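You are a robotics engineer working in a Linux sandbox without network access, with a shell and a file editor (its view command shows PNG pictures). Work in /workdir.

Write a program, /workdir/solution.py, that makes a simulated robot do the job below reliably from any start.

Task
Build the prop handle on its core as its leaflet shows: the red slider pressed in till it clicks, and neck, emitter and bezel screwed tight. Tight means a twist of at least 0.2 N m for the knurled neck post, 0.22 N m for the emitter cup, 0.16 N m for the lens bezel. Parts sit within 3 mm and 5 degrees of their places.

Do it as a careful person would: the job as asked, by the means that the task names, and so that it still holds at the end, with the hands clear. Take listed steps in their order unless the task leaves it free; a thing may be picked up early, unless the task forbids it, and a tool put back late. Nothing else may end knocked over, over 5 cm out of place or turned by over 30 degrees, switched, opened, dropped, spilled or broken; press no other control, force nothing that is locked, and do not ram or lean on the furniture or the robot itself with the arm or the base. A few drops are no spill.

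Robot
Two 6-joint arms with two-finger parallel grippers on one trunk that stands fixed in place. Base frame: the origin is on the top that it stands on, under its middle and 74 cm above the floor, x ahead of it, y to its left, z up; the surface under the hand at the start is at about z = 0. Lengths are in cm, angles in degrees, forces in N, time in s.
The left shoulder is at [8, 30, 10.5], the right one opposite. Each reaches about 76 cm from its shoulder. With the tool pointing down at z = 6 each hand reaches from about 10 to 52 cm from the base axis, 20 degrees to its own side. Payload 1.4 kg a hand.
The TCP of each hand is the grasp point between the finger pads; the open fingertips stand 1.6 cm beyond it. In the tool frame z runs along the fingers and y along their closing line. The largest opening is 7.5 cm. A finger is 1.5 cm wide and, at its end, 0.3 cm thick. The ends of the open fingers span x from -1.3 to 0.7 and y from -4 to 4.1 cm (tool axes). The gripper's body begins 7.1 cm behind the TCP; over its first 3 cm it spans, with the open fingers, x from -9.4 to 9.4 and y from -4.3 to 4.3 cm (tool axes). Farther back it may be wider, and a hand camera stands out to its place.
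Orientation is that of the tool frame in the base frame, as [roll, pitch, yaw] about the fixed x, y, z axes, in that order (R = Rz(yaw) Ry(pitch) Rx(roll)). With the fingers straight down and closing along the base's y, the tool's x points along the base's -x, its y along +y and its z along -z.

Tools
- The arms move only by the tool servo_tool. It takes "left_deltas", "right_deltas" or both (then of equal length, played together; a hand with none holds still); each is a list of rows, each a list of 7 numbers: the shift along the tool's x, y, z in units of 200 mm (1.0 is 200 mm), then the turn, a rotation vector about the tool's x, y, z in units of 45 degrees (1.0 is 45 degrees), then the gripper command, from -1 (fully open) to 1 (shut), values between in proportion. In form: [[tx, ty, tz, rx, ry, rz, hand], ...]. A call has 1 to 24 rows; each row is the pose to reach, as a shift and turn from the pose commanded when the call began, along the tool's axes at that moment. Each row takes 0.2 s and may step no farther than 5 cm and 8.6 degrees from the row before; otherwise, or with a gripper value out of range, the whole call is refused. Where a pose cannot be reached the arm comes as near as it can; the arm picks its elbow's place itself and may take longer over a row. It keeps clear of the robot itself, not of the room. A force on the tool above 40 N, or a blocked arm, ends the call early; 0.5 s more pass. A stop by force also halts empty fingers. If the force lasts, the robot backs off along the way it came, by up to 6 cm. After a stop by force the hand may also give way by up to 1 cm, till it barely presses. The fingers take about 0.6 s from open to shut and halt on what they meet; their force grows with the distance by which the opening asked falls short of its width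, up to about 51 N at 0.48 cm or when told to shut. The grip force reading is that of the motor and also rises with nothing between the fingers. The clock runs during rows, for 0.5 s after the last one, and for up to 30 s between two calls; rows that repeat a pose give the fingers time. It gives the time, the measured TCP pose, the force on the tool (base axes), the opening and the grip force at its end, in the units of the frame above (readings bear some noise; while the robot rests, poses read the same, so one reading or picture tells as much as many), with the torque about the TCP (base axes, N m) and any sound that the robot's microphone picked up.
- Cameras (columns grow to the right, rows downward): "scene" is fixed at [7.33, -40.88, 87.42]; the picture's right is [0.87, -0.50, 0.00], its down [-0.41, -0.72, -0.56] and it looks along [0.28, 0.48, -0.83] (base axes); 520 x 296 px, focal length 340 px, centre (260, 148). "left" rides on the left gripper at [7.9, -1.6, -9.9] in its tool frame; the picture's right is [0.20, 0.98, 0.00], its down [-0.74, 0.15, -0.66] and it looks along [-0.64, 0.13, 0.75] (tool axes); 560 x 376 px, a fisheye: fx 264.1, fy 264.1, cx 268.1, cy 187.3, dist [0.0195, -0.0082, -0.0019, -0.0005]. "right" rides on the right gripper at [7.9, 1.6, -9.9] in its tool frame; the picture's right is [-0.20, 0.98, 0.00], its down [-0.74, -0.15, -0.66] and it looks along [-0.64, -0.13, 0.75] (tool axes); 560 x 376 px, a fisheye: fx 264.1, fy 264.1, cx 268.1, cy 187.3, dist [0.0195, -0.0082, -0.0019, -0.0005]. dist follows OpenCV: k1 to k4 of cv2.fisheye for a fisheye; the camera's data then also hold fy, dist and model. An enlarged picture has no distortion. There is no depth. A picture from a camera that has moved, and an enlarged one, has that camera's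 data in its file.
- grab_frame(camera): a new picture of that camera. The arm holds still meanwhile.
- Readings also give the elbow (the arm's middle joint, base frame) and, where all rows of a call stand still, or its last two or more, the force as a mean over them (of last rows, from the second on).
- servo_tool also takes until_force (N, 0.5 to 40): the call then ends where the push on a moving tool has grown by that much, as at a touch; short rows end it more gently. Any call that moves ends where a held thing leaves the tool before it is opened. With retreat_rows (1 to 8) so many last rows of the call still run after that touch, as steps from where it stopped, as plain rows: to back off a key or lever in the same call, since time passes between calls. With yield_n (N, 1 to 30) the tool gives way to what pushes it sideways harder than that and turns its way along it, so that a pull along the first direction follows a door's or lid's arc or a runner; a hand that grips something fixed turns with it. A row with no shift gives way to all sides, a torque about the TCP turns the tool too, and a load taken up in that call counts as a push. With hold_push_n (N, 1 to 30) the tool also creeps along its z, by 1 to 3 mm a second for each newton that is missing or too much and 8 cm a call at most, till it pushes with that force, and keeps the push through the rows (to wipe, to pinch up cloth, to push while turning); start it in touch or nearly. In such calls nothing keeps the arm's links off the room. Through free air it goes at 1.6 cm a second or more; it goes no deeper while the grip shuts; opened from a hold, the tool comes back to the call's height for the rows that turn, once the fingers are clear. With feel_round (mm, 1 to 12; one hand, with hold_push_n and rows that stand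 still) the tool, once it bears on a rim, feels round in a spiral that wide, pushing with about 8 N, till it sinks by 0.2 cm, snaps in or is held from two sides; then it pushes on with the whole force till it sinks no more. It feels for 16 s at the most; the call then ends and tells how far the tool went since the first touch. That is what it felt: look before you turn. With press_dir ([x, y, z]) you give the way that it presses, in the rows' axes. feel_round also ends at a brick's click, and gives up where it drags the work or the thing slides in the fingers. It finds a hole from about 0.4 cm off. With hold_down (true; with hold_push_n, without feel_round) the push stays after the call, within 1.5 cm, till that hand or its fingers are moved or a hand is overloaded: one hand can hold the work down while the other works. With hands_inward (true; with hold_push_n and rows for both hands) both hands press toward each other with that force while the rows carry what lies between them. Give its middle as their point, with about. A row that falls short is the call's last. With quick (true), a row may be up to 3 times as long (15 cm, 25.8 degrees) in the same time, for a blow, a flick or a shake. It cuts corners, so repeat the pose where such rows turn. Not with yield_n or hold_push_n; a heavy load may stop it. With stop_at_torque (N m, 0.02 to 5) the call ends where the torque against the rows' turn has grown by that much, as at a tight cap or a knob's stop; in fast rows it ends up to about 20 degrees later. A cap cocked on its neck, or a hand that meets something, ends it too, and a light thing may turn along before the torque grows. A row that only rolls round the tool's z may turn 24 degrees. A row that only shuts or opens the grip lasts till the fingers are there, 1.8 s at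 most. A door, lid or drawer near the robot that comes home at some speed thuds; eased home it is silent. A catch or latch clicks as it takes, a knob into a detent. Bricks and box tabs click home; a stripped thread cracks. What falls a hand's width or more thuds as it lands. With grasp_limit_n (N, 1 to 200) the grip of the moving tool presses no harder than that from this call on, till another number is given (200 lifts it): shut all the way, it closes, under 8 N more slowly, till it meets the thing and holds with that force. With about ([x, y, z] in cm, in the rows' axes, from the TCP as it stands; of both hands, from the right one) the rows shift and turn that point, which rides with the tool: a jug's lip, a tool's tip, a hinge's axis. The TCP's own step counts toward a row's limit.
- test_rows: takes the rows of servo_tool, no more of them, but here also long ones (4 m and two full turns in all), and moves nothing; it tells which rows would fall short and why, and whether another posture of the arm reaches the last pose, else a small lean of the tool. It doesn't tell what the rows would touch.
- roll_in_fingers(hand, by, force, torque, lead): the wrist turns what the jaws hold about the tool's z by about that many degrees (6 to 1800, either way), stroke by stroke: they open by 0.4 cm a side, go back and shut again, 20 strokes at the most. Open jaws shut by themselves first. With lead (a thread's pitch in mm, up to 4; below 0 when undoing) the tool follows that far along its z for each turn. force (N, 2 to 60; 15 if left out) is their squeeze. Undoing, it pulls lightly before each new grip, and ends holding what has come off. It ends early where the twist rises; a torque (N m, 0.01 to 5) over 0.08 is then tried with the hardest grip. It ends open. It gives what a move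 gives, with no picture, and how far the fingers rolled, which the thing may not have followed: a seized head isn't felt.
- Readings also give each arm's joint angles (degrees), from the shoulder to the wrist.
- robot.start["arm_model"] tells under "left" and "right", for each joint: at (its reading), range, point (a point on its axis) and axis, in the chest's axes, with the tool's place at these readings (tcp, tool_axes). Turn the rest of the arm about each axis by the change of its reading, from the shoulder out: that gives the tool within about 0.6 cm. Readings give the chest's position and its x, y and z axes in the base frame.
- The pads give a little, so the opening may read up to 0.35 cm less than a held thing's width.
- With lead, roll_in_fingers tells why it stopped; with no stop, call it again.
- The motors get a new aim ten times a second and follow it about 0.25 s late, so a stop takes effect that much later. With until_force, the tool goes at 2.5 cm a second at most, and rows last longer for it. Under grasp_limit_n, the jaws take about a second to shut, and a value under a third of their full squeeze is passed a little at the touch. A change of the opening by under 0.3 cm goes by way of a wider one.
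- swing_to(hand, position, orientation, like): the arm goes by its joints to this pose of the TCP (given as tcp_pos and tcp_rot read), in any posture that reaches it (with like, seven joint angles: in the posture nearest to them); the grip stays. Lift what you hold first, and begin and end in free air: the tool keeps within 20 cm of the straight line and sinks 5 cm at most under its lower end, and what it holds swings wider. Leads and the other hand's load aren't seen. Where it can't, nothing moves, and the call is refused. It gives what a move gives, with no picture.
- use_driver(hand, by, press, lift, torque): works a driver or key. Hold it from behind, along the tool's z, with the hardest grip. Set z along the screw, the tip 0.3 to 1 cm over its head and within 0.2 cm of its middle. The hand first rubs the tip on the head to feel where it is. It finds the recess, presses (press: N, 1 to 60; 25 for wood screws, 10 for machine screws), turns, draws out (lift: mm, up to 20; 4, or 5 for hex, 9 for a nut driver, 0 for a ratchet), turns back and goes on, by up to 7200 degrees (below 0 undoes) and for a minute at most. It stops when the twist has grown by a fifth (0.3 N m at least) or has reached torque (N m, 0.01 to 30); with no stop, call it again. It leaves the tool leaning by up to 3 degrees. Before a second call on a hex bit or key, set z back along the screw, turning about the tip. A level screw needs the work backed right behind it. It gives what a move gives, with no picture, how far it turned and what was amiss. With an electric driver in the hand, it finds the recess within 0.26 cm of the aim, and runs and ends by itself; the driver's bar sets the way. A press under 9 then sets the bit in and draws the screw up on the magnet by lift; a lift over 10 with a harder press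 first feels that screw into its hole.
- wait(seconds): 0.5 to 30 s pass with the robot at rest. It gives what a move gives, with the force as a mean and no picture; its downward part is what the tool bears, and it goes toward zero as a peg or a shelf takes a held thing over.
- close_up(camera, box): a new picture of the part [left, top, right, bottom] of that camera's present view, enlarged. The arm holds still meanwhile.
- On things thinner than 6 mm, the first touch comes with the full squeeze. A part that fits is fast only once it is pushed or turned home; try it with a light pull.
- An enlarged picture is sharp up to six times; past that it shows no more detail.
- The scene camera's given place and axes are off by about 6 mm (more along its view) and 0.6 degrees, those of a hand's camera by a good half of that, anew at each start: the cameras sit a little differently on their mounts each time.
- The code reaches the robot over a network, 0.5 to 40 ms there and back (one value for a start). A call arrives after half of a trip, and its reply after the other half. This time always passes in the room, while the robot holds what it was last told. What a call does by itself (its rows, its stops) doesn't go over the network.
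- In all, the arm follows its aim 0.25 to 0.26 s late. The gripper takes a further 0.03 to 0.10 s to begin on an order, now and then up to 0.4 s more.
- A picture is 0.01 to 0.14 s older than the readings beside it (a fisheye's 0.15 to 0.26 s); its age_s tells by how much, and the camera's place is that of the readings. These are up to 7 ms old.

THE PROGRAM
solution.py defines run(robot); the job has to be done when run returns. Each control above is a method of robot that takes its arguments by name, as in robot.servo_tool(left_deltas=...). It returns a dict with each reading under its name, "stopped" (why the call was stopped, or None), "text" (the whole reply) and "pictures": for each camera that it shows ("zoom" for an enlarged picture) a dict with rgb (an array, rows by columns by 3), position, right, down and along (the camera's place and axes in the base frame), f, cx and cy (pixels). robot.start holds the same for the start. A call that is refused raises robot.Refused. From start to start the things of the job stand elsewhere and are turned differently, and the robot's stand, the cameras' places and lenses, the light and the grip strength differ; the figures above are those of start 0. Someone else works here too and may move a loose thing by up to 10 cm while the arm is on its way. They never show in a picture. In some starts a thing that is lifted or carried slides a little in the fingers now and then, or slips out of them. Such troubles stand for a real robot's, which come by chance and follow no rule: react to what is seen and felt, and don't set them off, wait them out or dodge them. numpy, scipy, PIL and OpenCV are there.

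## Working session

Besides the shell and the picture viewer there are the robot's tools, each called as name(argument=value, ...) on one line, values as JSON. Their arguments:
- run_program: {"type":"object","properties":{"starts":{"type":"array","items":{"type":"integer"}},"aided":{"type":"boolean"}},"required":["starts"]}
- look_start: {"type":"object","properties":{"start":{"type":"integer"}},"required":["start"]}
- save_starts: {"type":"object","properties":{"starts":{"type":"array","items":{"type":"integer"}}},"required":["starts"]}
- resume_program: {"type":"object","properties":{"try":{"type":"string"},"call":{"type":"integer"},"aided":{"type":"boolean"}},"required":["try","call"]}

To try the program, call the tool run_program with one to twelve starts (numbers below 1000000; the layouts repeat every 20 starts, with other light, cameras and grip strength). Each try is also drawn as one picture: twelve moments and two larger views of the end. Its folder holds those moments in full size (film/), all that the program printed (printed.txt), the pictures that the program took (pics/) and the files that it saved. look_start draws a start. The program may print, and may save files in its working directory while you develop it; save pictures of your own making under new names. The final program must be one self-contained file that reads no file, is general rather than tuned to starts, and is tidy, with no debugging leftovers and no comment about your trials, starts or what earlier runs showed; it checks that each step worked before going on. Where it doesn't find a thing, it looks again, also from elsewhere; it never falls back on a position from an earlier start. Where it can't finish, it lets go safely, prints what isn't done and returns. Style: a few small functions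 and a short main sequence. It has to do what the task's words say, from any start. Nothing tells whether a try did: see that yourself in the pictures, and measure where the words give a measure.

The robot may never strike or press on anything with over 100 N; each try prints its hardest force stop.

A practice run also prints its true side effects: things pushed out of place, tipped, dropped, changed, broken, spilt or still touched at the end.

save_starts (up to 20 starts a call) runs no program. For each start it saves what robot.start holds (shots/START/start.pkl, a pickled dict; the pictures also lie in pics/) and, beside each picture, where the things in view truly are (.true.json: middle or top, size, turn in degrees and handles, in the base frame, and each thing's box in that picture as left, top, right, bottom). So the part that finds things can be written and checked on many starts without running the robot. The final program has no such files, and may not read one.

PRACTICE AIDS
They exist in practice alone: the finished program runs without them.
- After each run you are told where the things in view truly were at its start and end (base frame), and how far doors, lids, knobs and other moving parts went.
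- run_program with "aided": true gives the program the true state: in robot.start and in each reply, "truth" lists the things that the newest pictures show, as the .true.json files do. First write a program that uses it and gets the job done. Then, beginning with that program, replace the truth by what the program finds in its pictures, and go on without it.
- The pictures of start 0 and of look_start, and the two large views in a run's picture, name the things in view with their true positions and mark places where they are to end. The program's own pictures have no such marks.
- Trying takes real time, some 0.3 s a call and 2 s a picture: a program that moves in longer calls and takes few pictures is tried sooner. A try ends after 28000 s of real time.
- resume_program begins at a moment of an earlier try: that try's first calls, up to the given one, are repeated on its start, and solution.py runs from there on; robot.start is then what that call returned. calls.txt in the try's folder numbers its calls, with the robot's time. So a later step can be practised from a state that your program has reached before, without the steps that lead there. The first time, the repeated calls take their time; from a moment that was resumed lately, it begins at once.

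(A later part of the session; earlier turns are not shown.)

```bash
cd /workdir; ls -R runs/003_start0; cat runs/003_start0/printed.txt | cut -c1-600 | head -40; cat runs/003_start0/calls.txt
```

```text
runs/003_start0:
calls.txt
film
film.png
pics
printed.txt
solution.py

runs/003_start0/film:
00_0s.png
01_0s.png
02_0s.png
03_0s.png
04_0s.png
05_0s.png
06_0s.png
07_0s.png
08_0s.png
09_0s.png
10_0s.png
11_0s.png

runs/003_start0/pics:
000_left.json
000_left.png
000_right.json
000_right.png
000_scene.json
000_scene.png
001_zoom.json
001_zoom.png
002_zoom.json
002_zoom.png
003_zoom.json
003_zoom.png
004_zoom.json
004_zoom.png
005_zoom.json
005_zoom.png
006_zoom.json
006_zoom.png
007_zoom.json
007_zoom.png
008_zoom.json
008_zoom.png
['Refused', 'start']
{'position': array([  7.33, -40.88,  87.42]), 'right': array([ 0.8684, -0.4959,  0.    ]), 'down': array([-0.4119, -0.7213, -0.5569]), 'along': array([ 0.2761,  0.4836, -0.8306]), 'f': 558.7, 'cx': 95.6, 'cy': 243.4, 'age_s': 0.102, 'rgb': (296, 520, 3)} 1.64 times; it has an f, cx and cy of its own
{'position': array([  7.33, -40.88,  87.42]), 'right': array([ 0.8684, -0.4959,  0.    ]), 'down': array([-0.4119, -0.7213, -0.5569]), 'along': array([ 0.2761,  0.4836, -0.8306]), 'f': 1436.6, 'cx': -46.6, 'cy': 604.7, 'age_s': 0.112, 'rgb': (296, 520, 3)} 4.23 times; it has an f, cx and cy of its own
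{'position': array([  7.33, -40.88,  87.42]), 'right': array([ 0.8684, -0.4959,  0.    ]), 'down': array([-0.4119, -0.7213, -0.5569]), 'along': array([ 0.2761,  0.4836, -0.8306]), 'f': 1436.6, 'cx': -279.1, 'cy': 435.5, 'age_s': 0.055, 'rgb': (296, 520, 3)} 4.23 times; it has an f, cx and cy of its own
{'position': array([  7.33, -40.88,  87.42]), 'right': array([ 0.8684, -0.4959,  0.    ]), 'down': array([-0.4119, -0.7213, -0.5569]), 'along': array([ 0.2761,  0.4836, -0.8306]), 'f': 1436.6, 'cx': -4.3, 'cy': 393.3, 'age_s': 0.065, 'rgb': (296, 520, 3)} 4.23 times; it has an f, cx and cy of its own
{'position': array([  7.33, -40.88,  87.42]), 'right': array([ 0.8684, -0.4959,  0.    ]), 'down': array([-0.4119, -0.7213, -0.5569]), 'along': array([ 0.2761,  0.4836, -0.8306]), 'f': 1340.8, 'cx': -203.7, 'cy': 169.7, 'age_s': 0.065, 'rgb': (296, 520, 3)} 3.95 times; it has an f, cx and cy of its own
{'position': array([  7.33, -40.88,  87.42]), 'right': array([ 0.8684, -0.4959,  0.    ]), 'down': array([-0.4119, -0.7213, -0.5569]), 'along': array([ 0.2761,  0.4836, -0.8306]), 'f': 1257.0, 'cx': 352.5, 'cy': 288.6, 'age_s': 0.085, 'rgb': (296, 520, 3)} 3.70 times; it has an f, cx and cy of its own
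{'position': array([  7.33, -40.88,  87.42]), 'right': array([ 0.8684, -0.4959,  0.    ]), 'down': array([-0.4119, -0.7213, -0.5569]), 'along': array([ 0.2761,  0.4836, -0.8306]), 'f': 1005.6, 'cx': 186.0, 'cy': 112.5, 'age_s': 0.095, 'rgb': (296, 520, 3)} 2.96 times; it has an f, cx and cy of its own
{'position': array([  7.33, -40.88,  87.42]), 'right': array([ 0.8684, -0.4959,  0.    ]), 'down': array([-0.4119, -0.7213, -0.5569]), 'along': array([ 0.2761,  0.4836, -0.8306]), 'f': 1828.4, 'cx': 260.0, 'cy': 150.7, 'age_s': 0.105, 'rgb': (296, 520, 3)} 5.38 times; it has an f, cx and cy of its own
dict_keys(['stopped', 'text', 'time', 'left_tcp_pos', 'left_tcp_rot', 'left_contact_force', 'left_moment', 'left_finger_gap', 'left_finger_force', 'left_joint angles', 'left_elbow', 'right_tcp_pos', 'right_tcp_rot', 'right_contact_force', 'right_moment', 'right_finger_gap', 'right_finger_force', 'right_joint angles', 'right_elbow', 'chest position', 'chest axes', 'truth', 'pictures', 'arm_model'])
[{'name': 'belt ring', 'centre': [34.3, 14.1, 2.3], 'size': [5.3, 3.3, 0.5], 'yaw': -90.0, 'tilt': 0, 'foot_top_z': [2.0, 2.5]}, {'name': 'ribbed collar', 'centre': [42.1, 30.0, 2.5], 'size': [4.0, 3.8, 1.0], 'yaw': -90.0, 'tilt': 0, 'foot_top_z': [2.0, 3.0]}, {'name': 'leather grip ring', 'centre': [26.5, 22.5, 2.8], 'size': [3.5, 3.3, 1.6], 'yaw': -90.0, 'tilt': 0, 'foot_top_z': [2.0, 3.6]}, {'name': 'brass spacer', 'centre': [34.3, 37.5, 2.3], 'size': [3.6, 3.4, 0.5], 'yaw': -90.0, 'tilt': 0, 'foot_top_z': [2.0, 2.5]}, {'name': 'leather grip ring', 'centre': [42.1, 15.0, 2.8], 'size': [3.5,
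1 0.0 s close_up
2 0.1 s close_up
3 0.1 s close_up
4 0.1 s close_up
5 0.1 s close_up
6 0.1 s close_up
7 0.1 s close_up
8 0.1 s close_up
```

View /workdir/runs/003_start0/film.png

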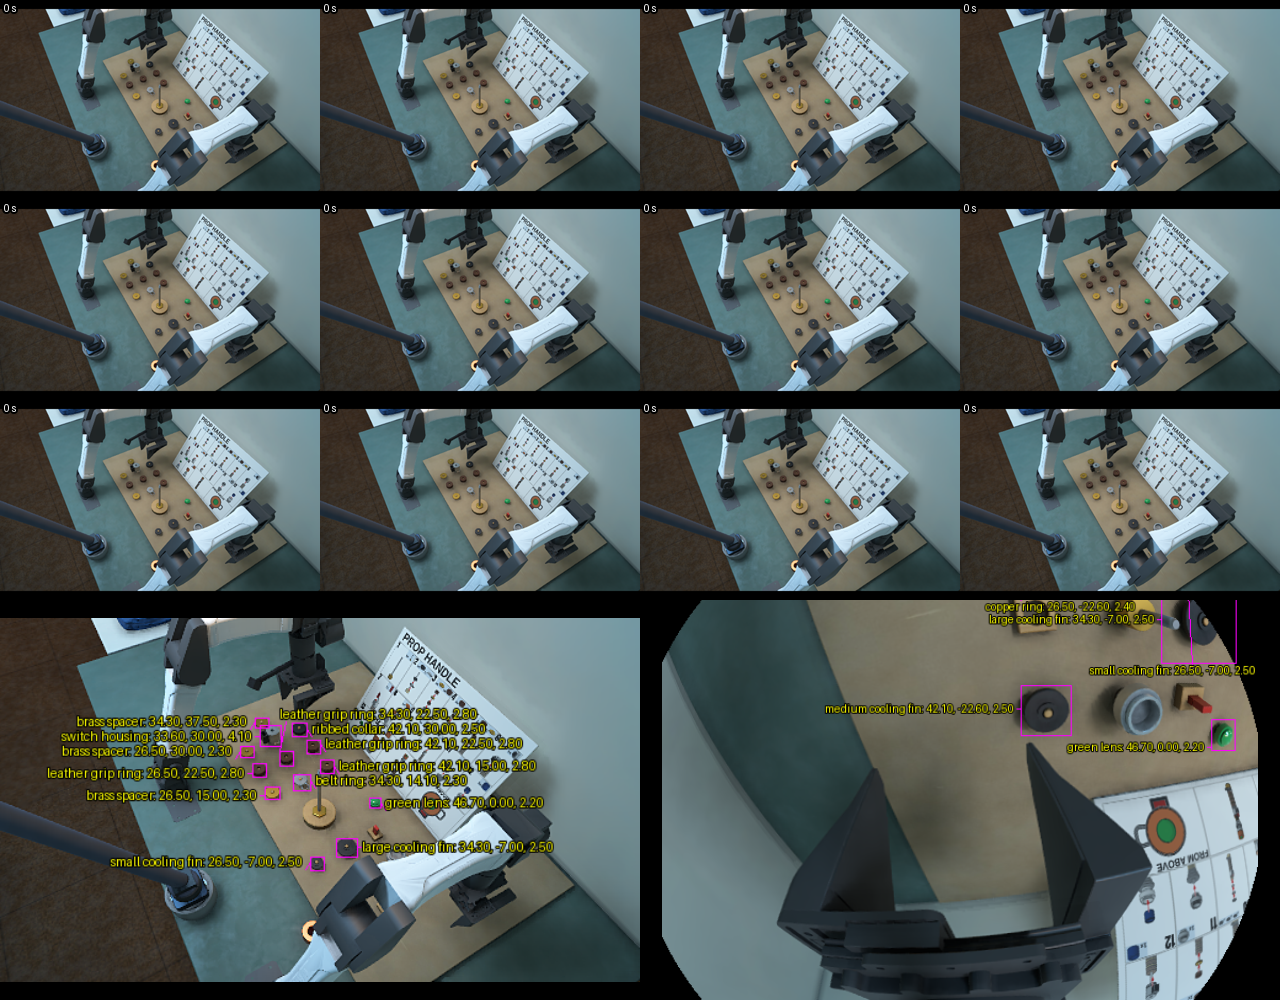

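```bash
cd /workdir; mkdir -p tools v; cat > tools/mont.py <<'EOF'
import sys, cv2, numpy as np
def mont(files, out, cols=2, scale=1.0):
    ims=[cv2.imread(f) for f in files]
    ims=[cv2.resize(i,None,fx=scale,fy=scale,interpolation=cv2.INTER_CUBIC if scale>1 else cv2.INTER_AREA) for i in ims]
    h=max(i.shape[0] for i in ims); w=max(i.shape[1] for i in ims)
    rows=(len(ims)+cols-1)//cols
    M=np.zeros((rows*h,cols*w,3),np.uint8)
    for k,(i,f) in enumerate(zip(ims,files)):
        i=i.copy(); cv2.putText(i,f.split('/')[-1][:-4],(3,12),0,0.4,(0,255,255),1)
        M[k//cols*h:k//cols*h+i.shape[0],k%cols*w:k%cols*w+i.shape[1]]=i
    cv2.imwrite(out,M)
if __name__=='__main__':
    mont(sys.argv[4:],sys.argv[1],int(sys.argv[2]),float(sys.argv[3]))
EOF
python3 tools/mont.py v/a.png 2 1.6 runs/003_start0/pics/00[2-5]_zoom.png; python3 tools/mont.py v/b.png 2 1.6 runs/003_start0/pics/00[1678]_zoom.png
```

```text
(no output)
```

View /workdir/v/a.png

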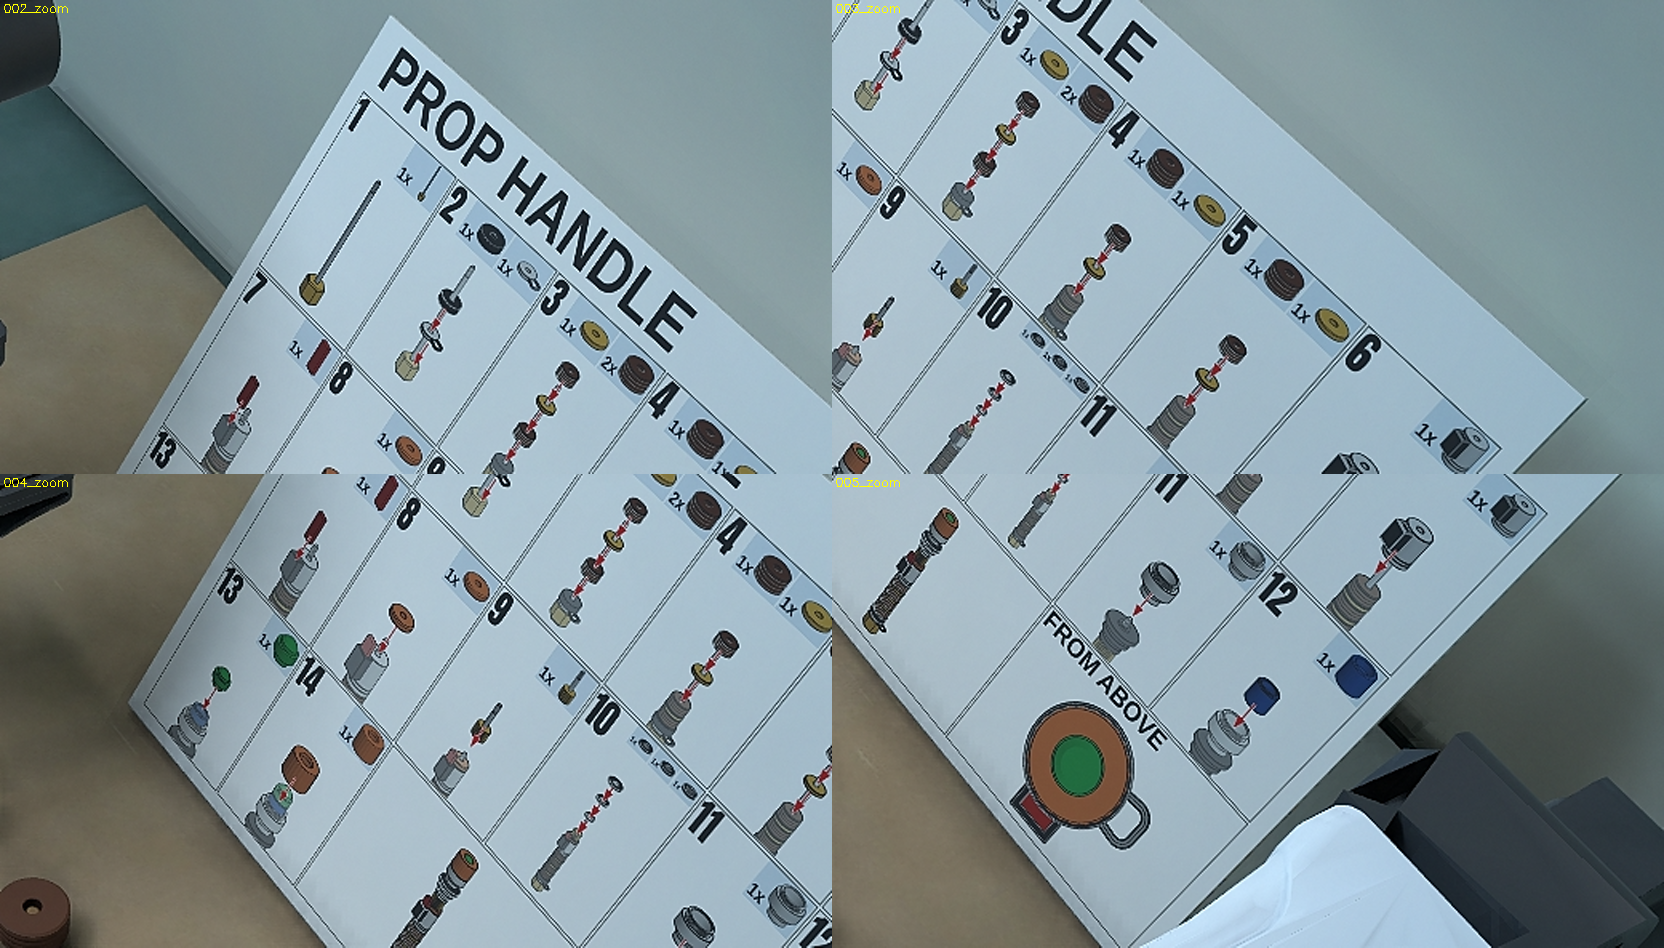

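View /workdir/v/b.png

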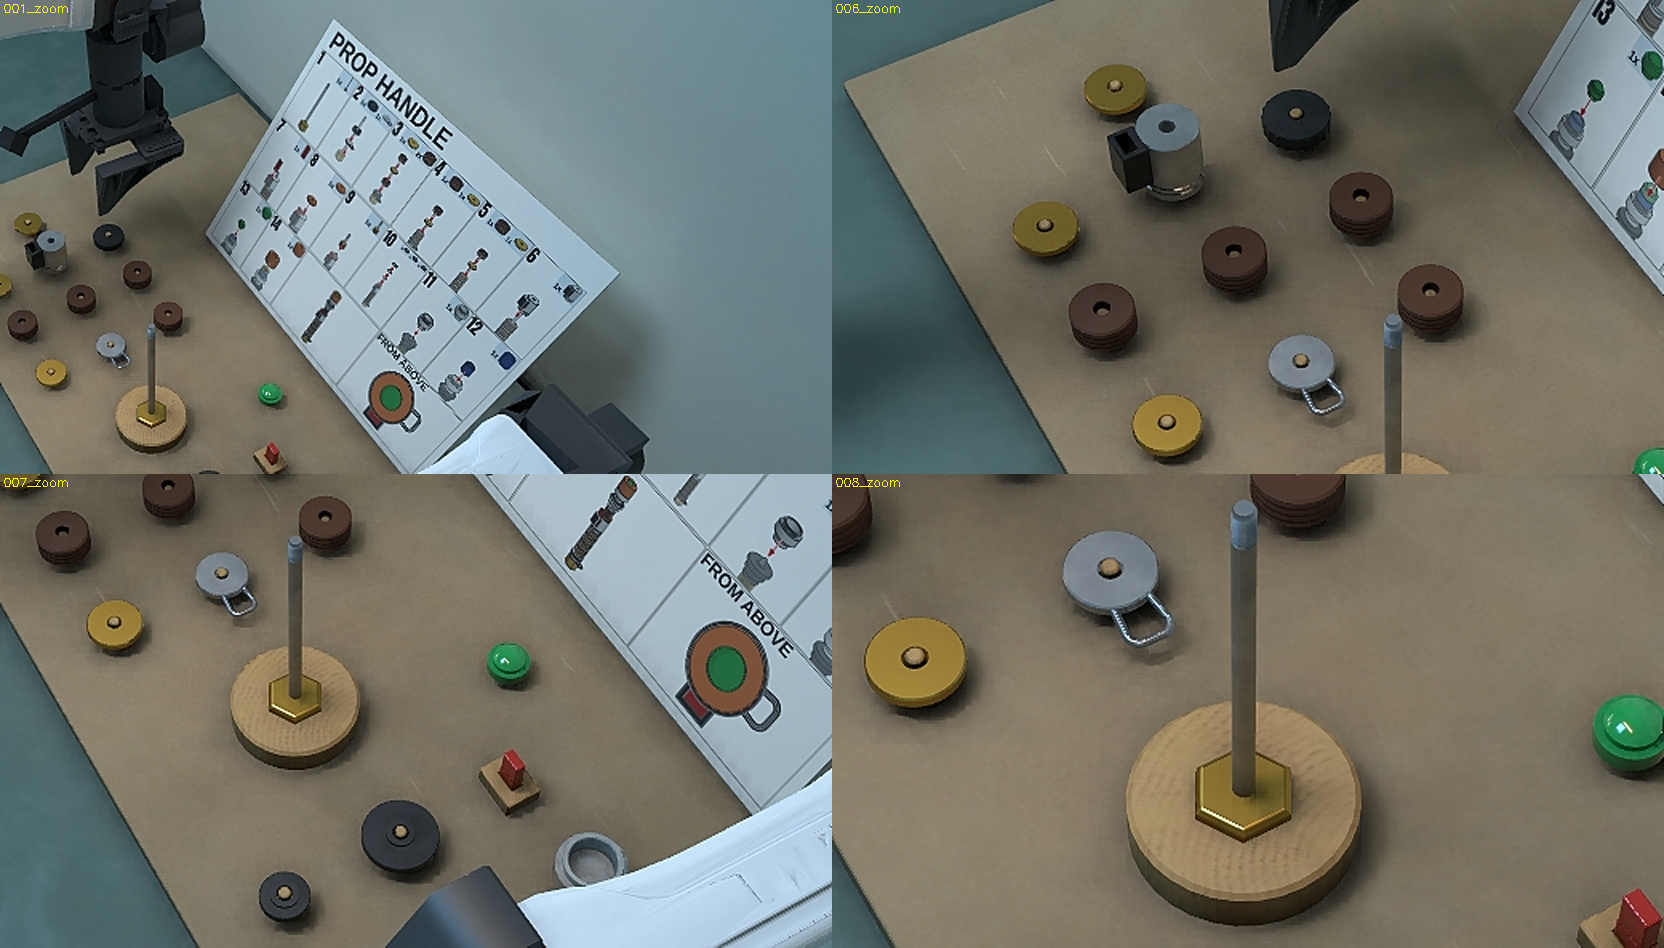

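```bash
cd /workdir; cat > solution.py <<'EOF'
import numpy as np
from scipy.spatial.transform import Rotation as Rot
def run(robot):
    r=robot.swing_to(hand='right',position=[25,-55,25],orientation=[180,0,120])
    print(r['text'])
    r=robot.swing_to(hand='left',position=[25,58,25],orientation=[180,0,-120])
    print(r['text'])
    r=robot.grab_frame(camera='scene')
    w,h=86,49
    for y in range(0,190,42):
        for x in (275,355):
            robot.close_up(camera='scene',box=[x,y,x+w,y+h])
    for y in range(160,290,42):
        for x in (240,315):
            robot.close_up(camera='scene',box=[x,min(y,296-h),x+w,min(y,296-h)+h])
EOF
```

```text
(no output)
```

run_program(starts=[0], aided=true)

```text
start 0: the program crashed; ended at 0 s after 1 calls; force stops 0; side effects: none; picture: runs/004_start0/film.png
truly, at the start (base frame, cm): belt ring middle [34.3, 14.1, 2.3], turned -90.0 degrees; ribbed collar middle [42.1, 30.0, 2.5], turned -90.0 degrees; leather grip ring middle [26.5, 22.5, 2.8], turned -90.0 degrees; brass spacer middle [34.3, 37.5, 2.3], turned -90.0 degrees; leather grip ring middle [42.1, 15.0, 2.8], turned -90.0 degrees; brass spacer middle [26.5, 30.0, 2.3], turned -90.0 degrees; leather grip ring middle [34.3, 22.5, 2.8], turned -90.0 degrees; brass spacer middle [26.5, 15.0, 2.3], turned -90.0 degrees; leather grip ring middle [42.1, 22.5, 2.8], turned -90.0 degrees; switch housing middle [33.6, 30.0, 4.1], turned -90.0 degrees; copper ring middle [26.5, -22.6, 2.4], turned -90.0 degrees; small cooling fin middle [26.5, -7.0, 2.5], turned -90.0 degrees; medium cooling fin middle [42.1, -22.6, 2.5], turned -90.0 degrees; large cooling fin middle [34.3, -7.0, 2.5], turned -90.0 degrees; lamp module middle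 [51.5, -21.6, 2.4], turned 124.0 degrees; green lens middle [46.7, 0.0, 2.2], turned 127.0 degrees
truly, at the end (base frame, cm): belt ring middle [34.3, 14.1, 2.3], turned -90.0 degrees; ribbed collar middle [42.1, 30.0, 2.5], turned -90.0 degrees; leather grip ring middle [26.5, 22.5, 2.8], turned -90.0 degrees; brass spacer middle [34.3, 37.5, 2.3], turned -90.0 degrees; leather grip ring middle [42.1, 15.0, 2.8], turned -90.0 degrees; brass spacer middle [26.5, 30.0, 2.3], turned -90.0 degrees; leather grip ring middle [34.3, 22.5, 2.8], turned -90.0 degrees; brass spacer middle [26.5, 15.0, 2.3], turned -90.0 degrees; leather grip ring middle [42.1, 22.5, 2.8], turned -90.0 degrees; switch housing middle [33.6, 30.0, 4.1], turned -90.0 degrees; copper ring middle [26.5, -22.6, 2.4], turned -90.0 degrees; small cooling fin middle [26.5, -7.0, 2.5], turned -90.0 degrees; medium cooling fin middle [42.1, -22.6, 2.5], turned -90.0 degrees; large cooling fin middle [34.3, -7.0, 2.5], turned -90.0 degrees; lamp module middle [51.5, -21.6, 2.4], turned 124.0 degrees; green lens middle [46.7, 0.0, 2.2], turned 127.0 degrees
Traceback (most recent call last):
  File "solution.py", line 4, in run
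    r=robot.swing_to(hand='right',position=[25,-55,25],orientation=[180,0,120])
Refused: it found no way there; nothing moved
```

```bash
cd /workdir; cat > tools/kin.py <<'EOF'
import numpy as np, pickle
from scipy.spatial.transform import Rotation as Rot
from scipy.optimize import least_squares
S=pickle.load(open('/workdir/shots/0/start.pkl','rb'))
class Kin:
    def __init__(s,hand,S=S):
        m=S['arm_model'][hand]; s.m=m
        s.idx=[0,1,3,4,5,6]
        s.at=np.array(m['at'])[s.idx]; s.rng=np.array(m['range'])[s.idx]
        c=np.array(S['chest position'])
        s.pt=np.array(m['point'])[s.idx]+c; s.ax=np.array(m['axis'])[s.idx]
        s.ax/=np.linalg.norm(s.ax,axis=1)[:,None]
        s.p0=np.array(m['tcp'])+c; s.R0=np.array(m['tool_axes']).T
    def fk(s,q,full=False):
        R=np.eye(3); t=np.zeros(3); pts=[];axs=[]
        for i in range(6):
            pts.append(R@s.pt[i]+t); axs.append(R@s.ax[i])
            Ri=Rot.from_rotvec(s.ax[i]*np.radians(q[i]-s.at[i])).as_matrix()
            t=R@(s.pt[i]-Ri@s.pt[i])+t; R=R@Ri
        if full: return R@s.p0+t,R@s.R0,np.array(pts),np.array(axs)
        return R@s.p0+t,R@s.R0
    def ik(s,p,R,q0=None):
        q=np.array(s.at if q0 is None else q0,float)
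        for _ in range(60):
            pp,RR,pts,axs=s.fk(q,True)
            e=np.r_[p-pp,20*Rot.from_matrix(R@RR.T).as_rotvec()]
            if np.linalg.norm(e)<1e-3: break
            J=np.r_[np.cross(axs,pp-pts).T,20*axs.T]
            dq=np.degrees(np.linalg.solve(J.T@J+0.3*np.eye(6),J.T@e))
            q+=dq*min(1,20/np.abs(dq).max())
        return q,np.linalg.norm(e)
def down(yaw): return Rot.from_euler('xyz',[180,0,180+yaw],degrees=True).as_matrix()
if __name__=='__main__':
    np.set_printoptions(precision=1,suppress=True,linewidth=200)
    k=Kin('right')
    for (x,y) in [(34.3,4),(29.3,-6),(34.3,14),(29.3,4)]:
      for yaw in (-45,0,45,90,135):
        print(x,y,yaw)
        for z in (3,10,16,20,24,28):
            q,e=k.ik(np.array([x,y,z]),down(yaw))
            print('   ',z,q,round(e,2),'OUT' if ((q<k.rng[:,0])|(q>k.rng[:,1])).any() else '')
EOF
python3 tools/kin.py
```

```text
34.3 4 -45
    3 [44.5 40.4 71.6 68.1 90.  89.5] 0.0 
    10 [44.5 40.3 55.7 84.  90.  89.5] 0.0 
    16 [ 44.5  49.7  24.5 105.8  90.   89.5] 0.0 OUT
    20 [ 44.5  58.2  -0.4 121.6  89.9  89.6] 2.08 OUT
    24 [ 44.4  40.1  29.6 108.8  89.7  89.7] 4.39 OUT
    28 [ 44.4  42.5  18.5 117.1  89.7  89.7] 7.33 OUT
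34.3 4 0
    3 [46.1 49.2 56.3 74.6 90.  46.1] 0.0 
    10 [46.1 53.4 32.3 94.3 90.  46.1] 0.0 OUT
    16 [ 46.1  52.8  21.6 105.   89.9  46.2] 2.47 OUT
    20 [ 45.9  52.6  13.2 110.5  89.6  46.5] 4.15 OUT
    24 [ 46.   52.1   9.  117.2  89.8  46.3] 7.03 OUT
    28 [ 46.   51.2   4.8 122.2  89.8  46.3] 9.5 OUT
34.3 4 45
    3 [49.7 54.3 46.9 78.8 90.   4.8] 0.0 
    10 [ 49.7  70.4  -1.3 110.4  90.    4.8] 0.62 OUT
    16 [ 49.7  53.1  22.7 103.5  90.    4.8] 3.58 OUT
    20 [ 49.7  52.6  14.3 108.3  89.9   4.8] 5.12 OUT
    24 [ 49.7  52.7   9.3 116.   90.    4.8] 8.13 OUT
    28 [ 49.7  51.7   5.5 120.8  90.    4.9] 10.6 OUT
34.3 4 90
    3 [ 53.6  50.9  53.1  76.   90.  -36.4] 0.0 
    10 [ 53.6  57.8  24.   98.2  90.  -36.4] 0.0 OUT
    16 [ 53.6  51.2  25.6 102.6  90.  -36.4] 2.75 OUT
    20 [ 53.7  51.3  18.  109.4  90.1 -36.5] 5.11 OUT
    24 [ 53.7  52.1   9.6 116.4  90.2 -36.5] 7.42 OUT
    28 [ 53.7  50.9   6.1 121.1  90.2 -36.4] 9.93 OUT
34.3 4 135
    3 [ 55.8  42.4  68.1  69.5  90.  -79.2] 0.0 
    10 [ 55.8  43.   51.2  85.9  90.  -79.2] 0.0 
    16 [ 55.8  60.2   3.7 115.7  90.  -79.2] 0.41 OUT
    20 [ 55.9  47.4  22.8 109.2  90.1 -79.2] 2.83 OUT
    24 [ 56.   47.3  15.4 114.8  90.4 -79.5] 5.11 OUT
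    28 [ 55.9  48.5   7.4 122.4  90.3 -79.3] 7.89 OUT
29.3 -6 -45
    3 [ 38.3  17.6 106.2  56.2  90.   83.3] 0.0 
    10 [38.3 14.4 94.1 71.6 90.  83.3] 0.0 
    16 [38.3 14.9 79.7 85.4 90.  83.3] 0.0 
    20 [38.3 17.4 67.1 95.5 90.  83.3] 0.0 OUT
    24 [ 38.3  22.7  49.6 107.7  90.   83.3] 0.0 OUT
    28 [ 38.2  34.5  18.9 125.8  89.8  83.4] 0.5 OUT
29.3 -6 0
    3 [40.9 23.7 97.7 58.6 90.  40.9] 0.0 
    10 [40.9 21.  85.3 73.7 90.  40.9] 0.0 
    16 [40.9 22.2 70.  87.9 90.  40.9] 0.0 
    20 [40.9 25.6 55.5 98.9 90.  40.9] 0.0 OUT
    24 [ 40.9  34.7  30.2 115.1  90.   40.9] 0.0 OUT
    28 [ 40.8  40.6  11.7 127.1  89.9  40.9] 2.87 OUT
29.3 -6 45
    3 [45.7 26.2 94.  59.8 90.   0.7] 0.0 
    10 [45.7 23.8 81.4 74.8 90.   0.7] 0.0 
    16 [45.7 25.3 65.5 89.2 90.   0.7] 0.0 OUT
    20 [ 45.7  29.4  49.8 100.9  90.    0.7] 0.0 OUT
    24 [ 45.7  39.8  21.6 118.4  90.    0.7] 0.29 OUT
    28 [ 45.7  41.5  11.7 125.9  90.    0.8] 3.62 OUT
29.3 -6 90
    3 [ 50.6  23.9  97.4  58.7  90.  -39.4] 0.0 
    10 [ 50.6  21.2  85.   73.8  90.  -39.4] 0.0 
    16 [ 50.6  22.4  69.7  87.9  90.  -39.4] 0.0 
    20 [ 50.6  25.8  55.2  99.   90.  -39.4] 0.0 OUT
    24 [ 50.6  35.2  29.3 115.5  90.  -39.4] 0.0 OUT
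    28 [ 50.7  39.1  14.6 125.1  90.2 -39.4] 2.85 OUT
29.3 -6 135
    3 [ 53.3  17.9 105.8  56.3  90.  -81.7] 0.0 
    10 [ 53.3  14.6  93.7  71.7  90.  -81.7] 0.0 
    16 [ 53.3  15.2  79.3  85.5  90.  -81.7] 0.0 
    20 [ 53.3  17.7  66.7  95.6  90.  -81.7] 0.0 OUT
    24 [ 53.3  23.1  49.  107.9  90.  -81.7] 0.0 OUT
    28 [ 53.3  37.7  13.2 129.   90.  -81.7] 1.16 OUT
34.3 14 -45
    3 [52.4 65.5 26.  87.8 90.  97.6] 0.59 
    10 [52.4 63.7 15.  99.5 89.8 97.7] 2.98 OUT
    16 [ 52.4  64.9   1.4 112.1  89.8  97.7] 5.67 OUT
    20 [ 52.1  63.6  -5.8 112.8  89.   98.9] 5.94 OUT
    24 [ 52.3  46.3  26.  105.2  89.7  97.7] 9.87 OUT
    28 [ 52.2  47.1  18.2 111.1  89.5  97.7] 12.27 OUT
34.3 14 0
    3 [53.3 79.   0.4 99.5 89.9 53.5] 3.47 OUT
    10 [53.3 57.3 30.4 89.7 89.8 53.7] 5.48 OUT
    16 [ 53.3  57.   20.7 100.3  89.8  53.6] 8.49 OUT
    20 [ 53.   55.2  13.4 100.   89.   54.9] 8.38 OUT
    24 [ 53.2  55.6   9.8 110.8  89.6  53.8] 12.41 OUT
    28 [ 53.1  54.5   6.6 115.8  89.7  53.6] 14.92 OUT
34.3 14 45
    3 [56.3 79.7 -0.3 99.  90.  11.4] 5.01 OUT
    10 [56.3 57.9 30.3 88.8 89.9 11.4] 7.0 OUT
    16 [56.3 57.4 21.2 99.  89.9 11.4] 10.01 OUT
    20 [ 56.2  55.8  14.5 100.   89.8  11.6] 10.28 OUT
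    24 [ 56.2  56.2  10.  109.5  89.9  11.7] 13.86 OUT
    28 [ 56.   55.1   7.  114.5  89.9  12. ] 16.37 OUT
34.3 14 90
    3 [ 59.7  79.3   0.2  99.   90.  -30.4] 4.55 OUT
    10 [ 59.7  57.   31.5  87.8  90.1 -30.6] 6.3 
    16 [ 59.7  56.3  23.   98.5  90.1 -30.4] 9.51 OUT
    20 [ 59.7  55.7  16.9 103.4  90.2 -30.5] 11.2 OUT
    24 [ 59.7  55.8  10.2 109.6  90.2 -30.1] 13.38 OUT
    28 [ 59.5  54.6   7.4 114.6  90.2 -29.3] 15.97 OUT
34.3 14 135
    3 [ 61.9  77.1   3.5  98.8  90.  -73.2] 2.35 OUT
    10 [ 62.   54.6  33.4  85.4  90.5 -74.2] 3.49 
    16 [ 61.9  54.   25.5  98.7  90.2 -73.4] 7.2 OUT
    20 [ 61.9  53.4  19.8 104.4  90.3 -73.3] 9.3 OUT
    24 [ 62.1  61.3  -4.3 116.8  90.7 -73.9] 10.32 OUT
    28 [ 61.9  53.2   7.7 115.8  90.4 -72.4] 13.88 OUT
29.3 4 -45
    3 [49.5 32.3 84.7 63.  90.  94.5] 0.0 
    10 [49.5 30.6 71.3 78.1 90.  94.5] 0.0 
    16 [49.5 33.5 52.9 93.6 90.  94.5] 0.0 OUT
    20 [ 49.5  41.6  28.9 109.4  90.   94.5] 0.0 OUT
    24 [ 49.4  49.3   6.3 123.9  89.9  94.5] 2.4 OUT
    28 [ 49.3  41.5  15.5 120.9  89.6  94.7] 5.0 OUT
29.3 4 0
    3 [50.8 39.9 72.4 67.7 90.  50.8] 0.0 
    10 [50.8 39.7 56.8 83.5 90.  50.8] 0.0 
    16 [ 50.8  47.9  27.8 104.3  90.   50.8] 0.0 OUT
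    20 [ 50.8  44.3  27.8 107.4  89.9  50.9] 1.97 OUT
    24 [ 50.8  45.3  18.9 114.8  89.9  50.9] 4.71 OUT
    28 [ 50.6  45.2  11.9 119.9  89.5  51.1] 7.12 OUT
29.3 4 45
    3 [54.6 44.3 64.8 70.9 90.   9.6] 0.0 
    10 [54.6 45.6 46.6 87.8 90.   9.6] 0.0 
    16 [ 54.5  64.4  -4.4 119.   90.    9.6] 0.96 OUT
    20 [ 54.5  45.1  28.2 105.9  90.    9.6] 3.22 OUT
    24 [ 54.5  45.8  20.1 112.9  90.    9.6] 5.92 OUT
    28 [ 54.5  46.1  12.  118.5  89.9   9.6] 8.31 OUT
29.3 4 90
    3 [ 58.7  42.6  67.7  69.6  90.  -31.2] 0.0 
    10 [ 58.7  43.2  50.8  86.   90.  -31.2] 0.0 
    16 [ 58.8  60.7   2.7 116.   90.  -31.3] 0.47 OUT
    20 [ 58.8  43.6  30.2 105.1  90.1 -31.3] 2.67 OUT
    24 [ 58.8  44.1  22.9 112.1  90.1 -31.3] 5.36 OUT
    28 [ 58.9  44.1  14.9 116.8  90.4 -31.5] 7.64 OUT
29.3 4 135
    3 [ 61.4  36.   78.9  65.2  90.  -73.5] 0.0 
    10 [ 61.4  34.9  64.6  80.5  90.  -73.5] 0.0 
    16 [ 61.4  39.4  43.2  97.4  90.  -73.5] 0.0 OUT
    20 [ 61.5  56.3   1.1 122.3  90.  -73.6] 0.84 OUT
    24 [ 61.5  40.5  26.7 112.1  90.1 -73.6] 3.31 OUT
    28 [ 61.5  40.9  19.6 118.3  90.2 -73.7] 6.21 OUT
```

```bash
cd /workdir; cat > /tmp/a.py <<'EOF'
import sys; sys.path.insert(0,'tools')
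from kin import *
np.set_printoptions(precision=1,suppress=True,linewidth=200)
for h,q in (('right',[-70,10,80,50,90,0]),('left',[-70,10,80,50,90,0])):
    k=Kin(h); p,R=k.fk(q); print(h,p,Rot.from_matrix(R).as_euler('xyz',degrees=True))
EOF
python3 /tmp/a.py
cat > solution.py <<'EOF'
import numpy as np
from scipy.spatial.transform import Rotation as Rot
def run(robot):
    r=robot.swing_to(hand='right',position=[20,-62,20],orientation=[180,25,110])
    print(r['text'])
    r=robot.grab_frame(camera='scene')
    w,h=86,49
    for y in range(0,190,42):
        for x in (275,355):
            robot.close_up(camera='scene',box=[x,y,x+w,y+h])
    for y in range(160,290,42):
        for x in (240,315):
            robot.close_up(camera='scene',box=[x,min(y,296-h),x+w,min(y,296-h)+h])
EOF
```

```text
right [ 20.8 -70.6  21.3] [-180.   40.  110.]
left [20.7 70.5 21.3] [ 180.   40. -110.]
```

```bash
cd /workdir; sed -i 's/position=\[20,-62,20\],orientation=\[180,25,110\]/position=[20,-62,18],orientation=[180,30,110]/' solution.py
```

```text
(no output)
```

run_program(starts=[0], aided=true)

```text
start 0: the program ran to its end; ended at 2 s after 20 calls; force stops 1, the hardest at 40 N; side effects: none; picture: runs/005_start0/film.png
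truly, at the start (base frame, cm): belt ring middle [34.3, 14.1, 2.3], turned -90.0 degrees; ribbed collar middle [42.1, 30.0, 2.5], turned -90.0 degrees; leather grip ring middle [26.5, 22.5, 2.8], turned -90.0 degrees; brass spacer middle [34.3, 37.5, 2.3], turned -90.0 degrees; leather grip ring middle [42.1, 15.0, 2.8], turned -90.0 degrees; brass spacer middle [26.5, 30.0, 2.3], turned -90.0 degrees; leather grip ring middle [34.3, 22.5, 2.8], turned -90.0 degrees; brass spacer middle [26.5, 15.0, 2.3], turned -90.0 degrees; leather grip ring middle [42.1, 22.5, 2.8], turned -90.0 degrees; switch housing middle [33.6, 30.0, 4.1], turned -90.0 degrees; copper ring middle [26.5, -22.6, 2.4], turned -90.0 degrees; small cooling fin middle [26.5, -7.0, 2.5], turned -90.0 degrees; medium cooling fin middle [42.1, -22.6, 2.5], turned -90.0 degrees; large cooling fin middle [34.3, -7.0, 2.5], turned -90.0 degrees; lamp module middle [51.5, -21.6, 2.4], turned 124.0 degrees; green lens middle [46.7, 0.0, 2.2], turned 127.0 degrees
truly, at the end (base frame, cm): belt ring middle [34.3, 14.1, 2.3], turned -90.0 degrees; ribbed collar middle [42.1, 30.0, 2.5], turned -90.0 degrees; leather grip ring middle [26.5, 22.5, 2.8], turned -90.0 degrees; brass spacer middle [34.3, 37.5, 2.3], turned -90.0 degrees; leather grip ring middle [42.1, 15.0, 2.8], turned -90.0 degrees; brass spacer middle [26.5, 30.0, 2.3], turned -90.0 degrees; leather grip ring middle [34.3, 22.5, 2.8], turned -90.0 degrees; brass spacer middle [26.5, 15.0, 2.3], turned -90.0 degrees; leather grip ring middle [42.1, 22.5, 2.8], turned -90.0 degrees; switch housing middle [33.6, 30.0, 4.1], turned -90.0 degrees; copper ring middle [26.5, -22.6, 2.4], turned -90.0 degrees; small cooling fin middle [26.5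, -7.0, 2.5], turned -90.0 degrees; medium cooling fin middle [42.1, -22.6, 2.5], turned -90.0 degrees; large cooling fin middle [34.3, -7.0, 2.5], turned -90.0 degrees; lamp module middle [51.5, -21.6, 2.4], turned 124.0 degrees; green lens middle [46.7, 0.0, 2.2], turned 127.0 degrees
time: 1.4
left_tcp_pos: [39.82, 29.73, 13.14]
left_tcp_rot: [-179.7, 0.1, -179.9]
left_contact_force: [0.0, -0.6, 0.3]
left_moment: [0.0, -0.01, -0.02]
left_finger_gap: 7.5
left_finger_force: 0.1
left_joint angles: [0.3, 24.9, 0.0, 72.7, 82.3, 89.7, 0.3]
left_elbow: [18.78, 29.9, 34.79]
right_tcp_pos: [33.86, -50.66, 15.87]
right_tcp_rot: [177.6, 17.4, 142.9]
right_contact_force: [0.6, -0.8, 0.1]
right_moment: [0.04, 0.04, 0.0]
right_finger_gap: 6.95
right_finger_force: 0.1
right_joint angles: [-37.7, 10.4, 0.0, 85.1, 67.2, 87.4, -0.6]
right_elbow: [11.15, -34.27, 36.6]
chest position: [-0.01, -0.01, 10.49]
chest axes: [[1.0, -0.0001, 0.0], [0.0001, 1.0, 0.0], [0.0, 0.0, 1.0]]
stops so far: 1, the hardest at 40 N
stopped (right hand): the force on the tool passed its limit at 40 N (the readings are from after the stop); the commanded pose is now the measured one
```

```bash
cd /workdir; ls runs/005_start0/pics runs/005_start0/film; python3 tools/mont.py v/a.png 2 1.5 runs/005_start0/pics/001_scene.png runs/005_start0/film/0[0-2]*.png;  python3 tools/mont.py v/b.png 3 1.1 runs/005_start0/pics/01[2-9]_zoom.png
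```

```text
runs/005_start0/film:
00_0s.png
01_0s.png
02_0s.png
03_1s.png
04_1s.png
05_1s.png
06_1s.png
07_1s.png
08_1s.png
09_2s.png
10_2s.png
11_2s.png

runs/005_start0/pics:
000_left.json
000_left.png
000_right.json
000_right.png
000_scene.json
000_scene.png
002_scene.json
002_scene.png
003_zoom.json
003_zoom.png
004_zoom.json
004_zoom.png
005_zoom.json
005_zoom.png
006_zoom.json
006_zoom.png
007_zoom.json
007_zoom.png
008_zoom.json
008_zoom.png
009_zoom.json
009_zoom.png
010_zoom.json
010_zoom.png
011_zoom.json
011_zoom.png
012_zoom.json
012_zoom.png
013_zoom.json
013_zoom.png
014_zoom.json
014_zoom.png
015_zoom.json
015_zoom.png
016_zoom.json
016_zoom.png
017_zoom.json
017_zoom.png
018_zoom.json
018_zoom.png
019_zoom.json
019_zoom.png
020_zoom.json
020_zoom.png[ WARN:0@0.047] global loadsave.cpp:275 findDecoder imread_('runs/005_start0/pics/001_scene.png'): can't open/read file: check file path/integrity
Traceback (most recent call last):
  File "/workdir/tools/mont.py", line 13, in <module>
    mont(sys.argv[4:],sys.argv[1],int(sys.argv[2]),float(sys.argv[3]))
    ~~~~^^^^^^^^^^^^^^^^^^^^^^^^^^^^^^^^^^^^^^^^^^^^^^^^^^^^^^^^^^^^^^
  File "/workdir/tools/mont.py", line 4, in mont
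    ims=[cv2.resize(i,None,fx=scale,fy=scale,interpolation=cv2.INTER_CUBIC if scale>1 else cv2.INTER_AREA) for i in ims]
         ~~~~~~~~~~^^^^^^^^^^^^^^^^^^^^^^^^^^^^^^^^^^^^^^^^^^^^^^^^^^^^^^^^^^^^^^^^^^^^^^^^^^^^^^^^^^^^^^^
cv2.error: OpenCV(4.12.0) /io/opencv/modules/imgproc/src/resize.cpp:4208: error: (-215:Assertion failed) !ssize.empty() in function 'resize'
```

View /workdir/v/a.png

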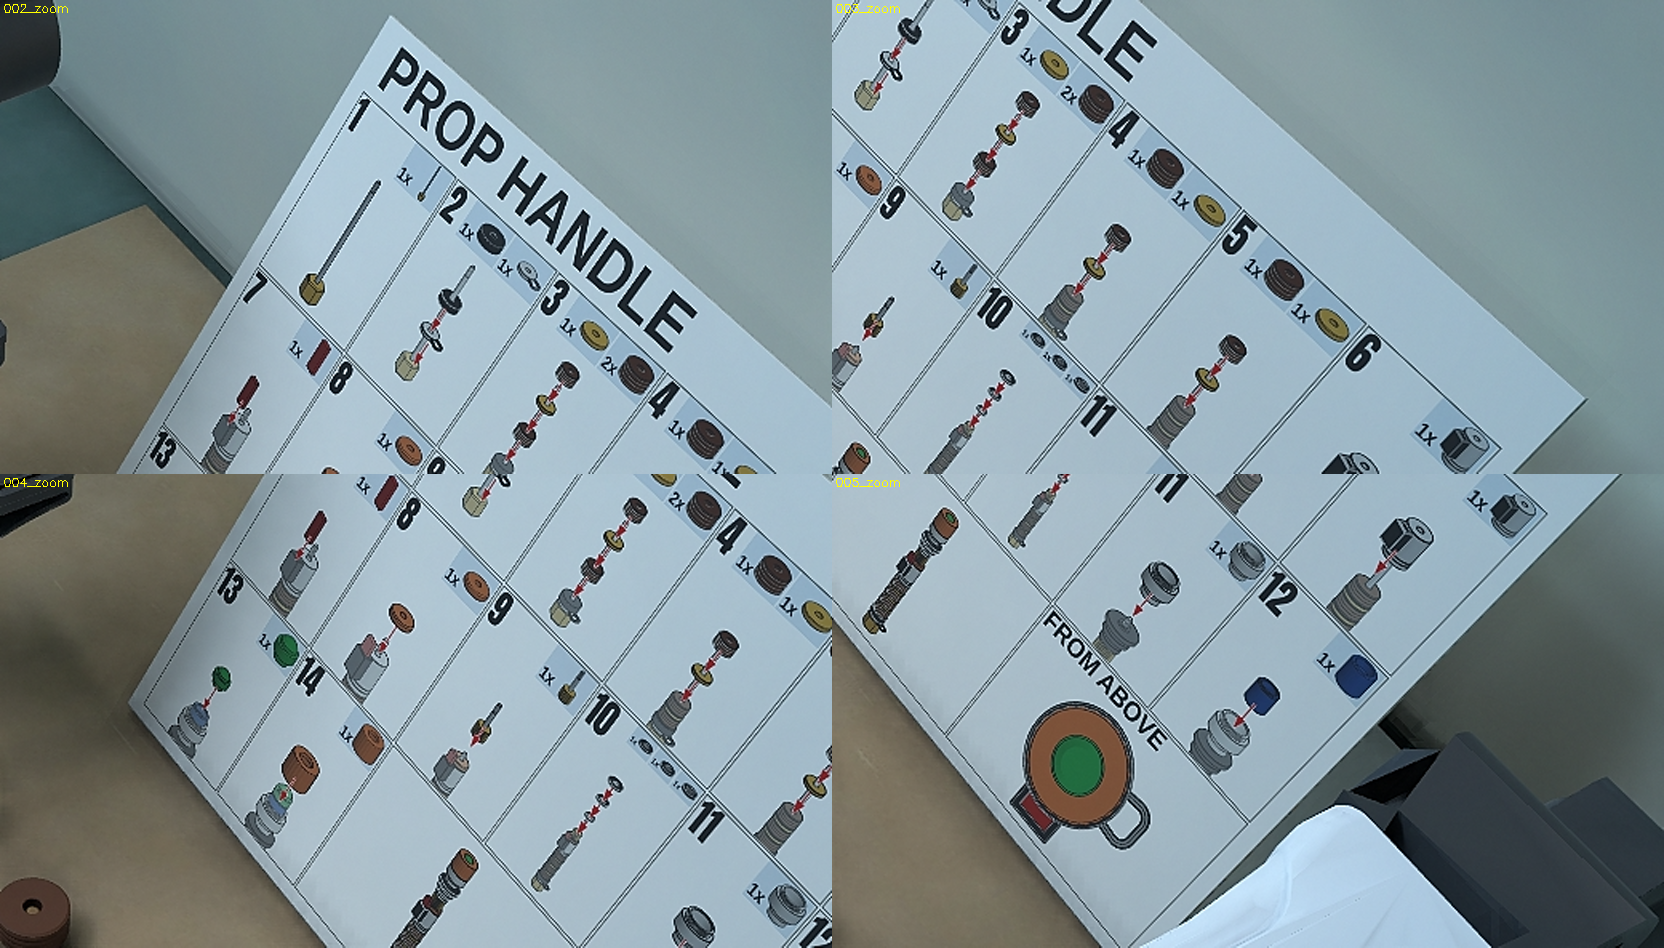

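View /workdir/v/b.png

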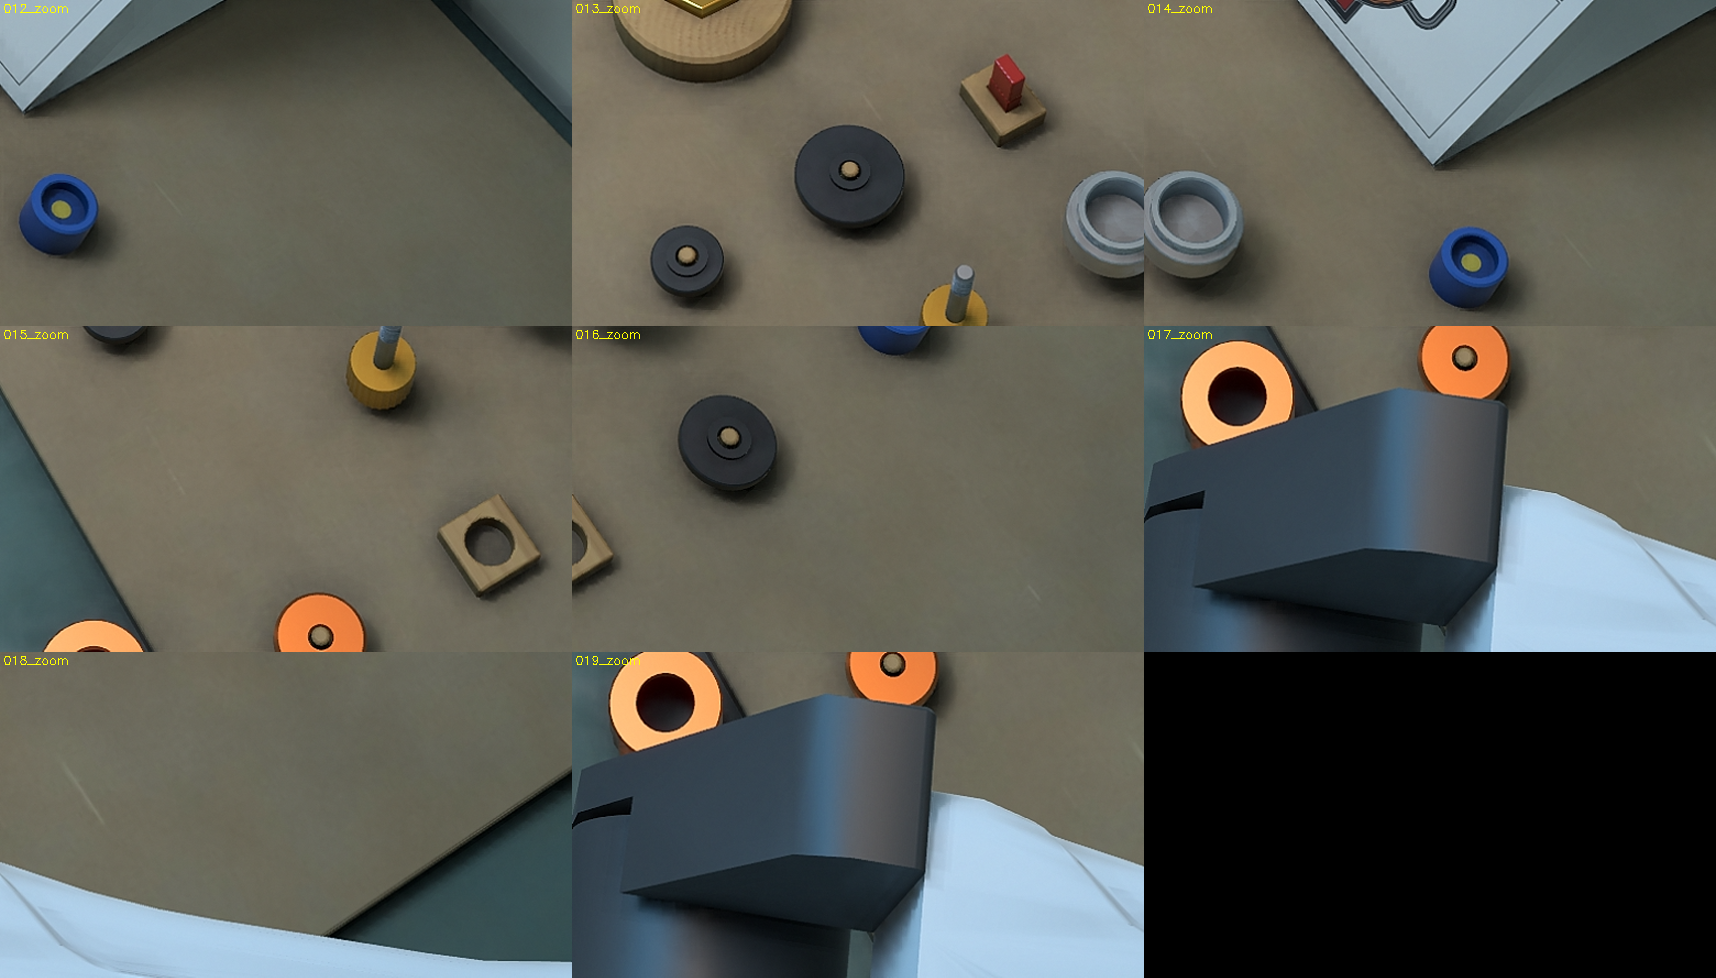

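```bash
cd /workdir; python3 tools/mont.py v/a.png 2 1.5 runs/005_start0/pics/002_scene.png runs/005_start0/film/0[468]*.png
```

```text
(no output)
```

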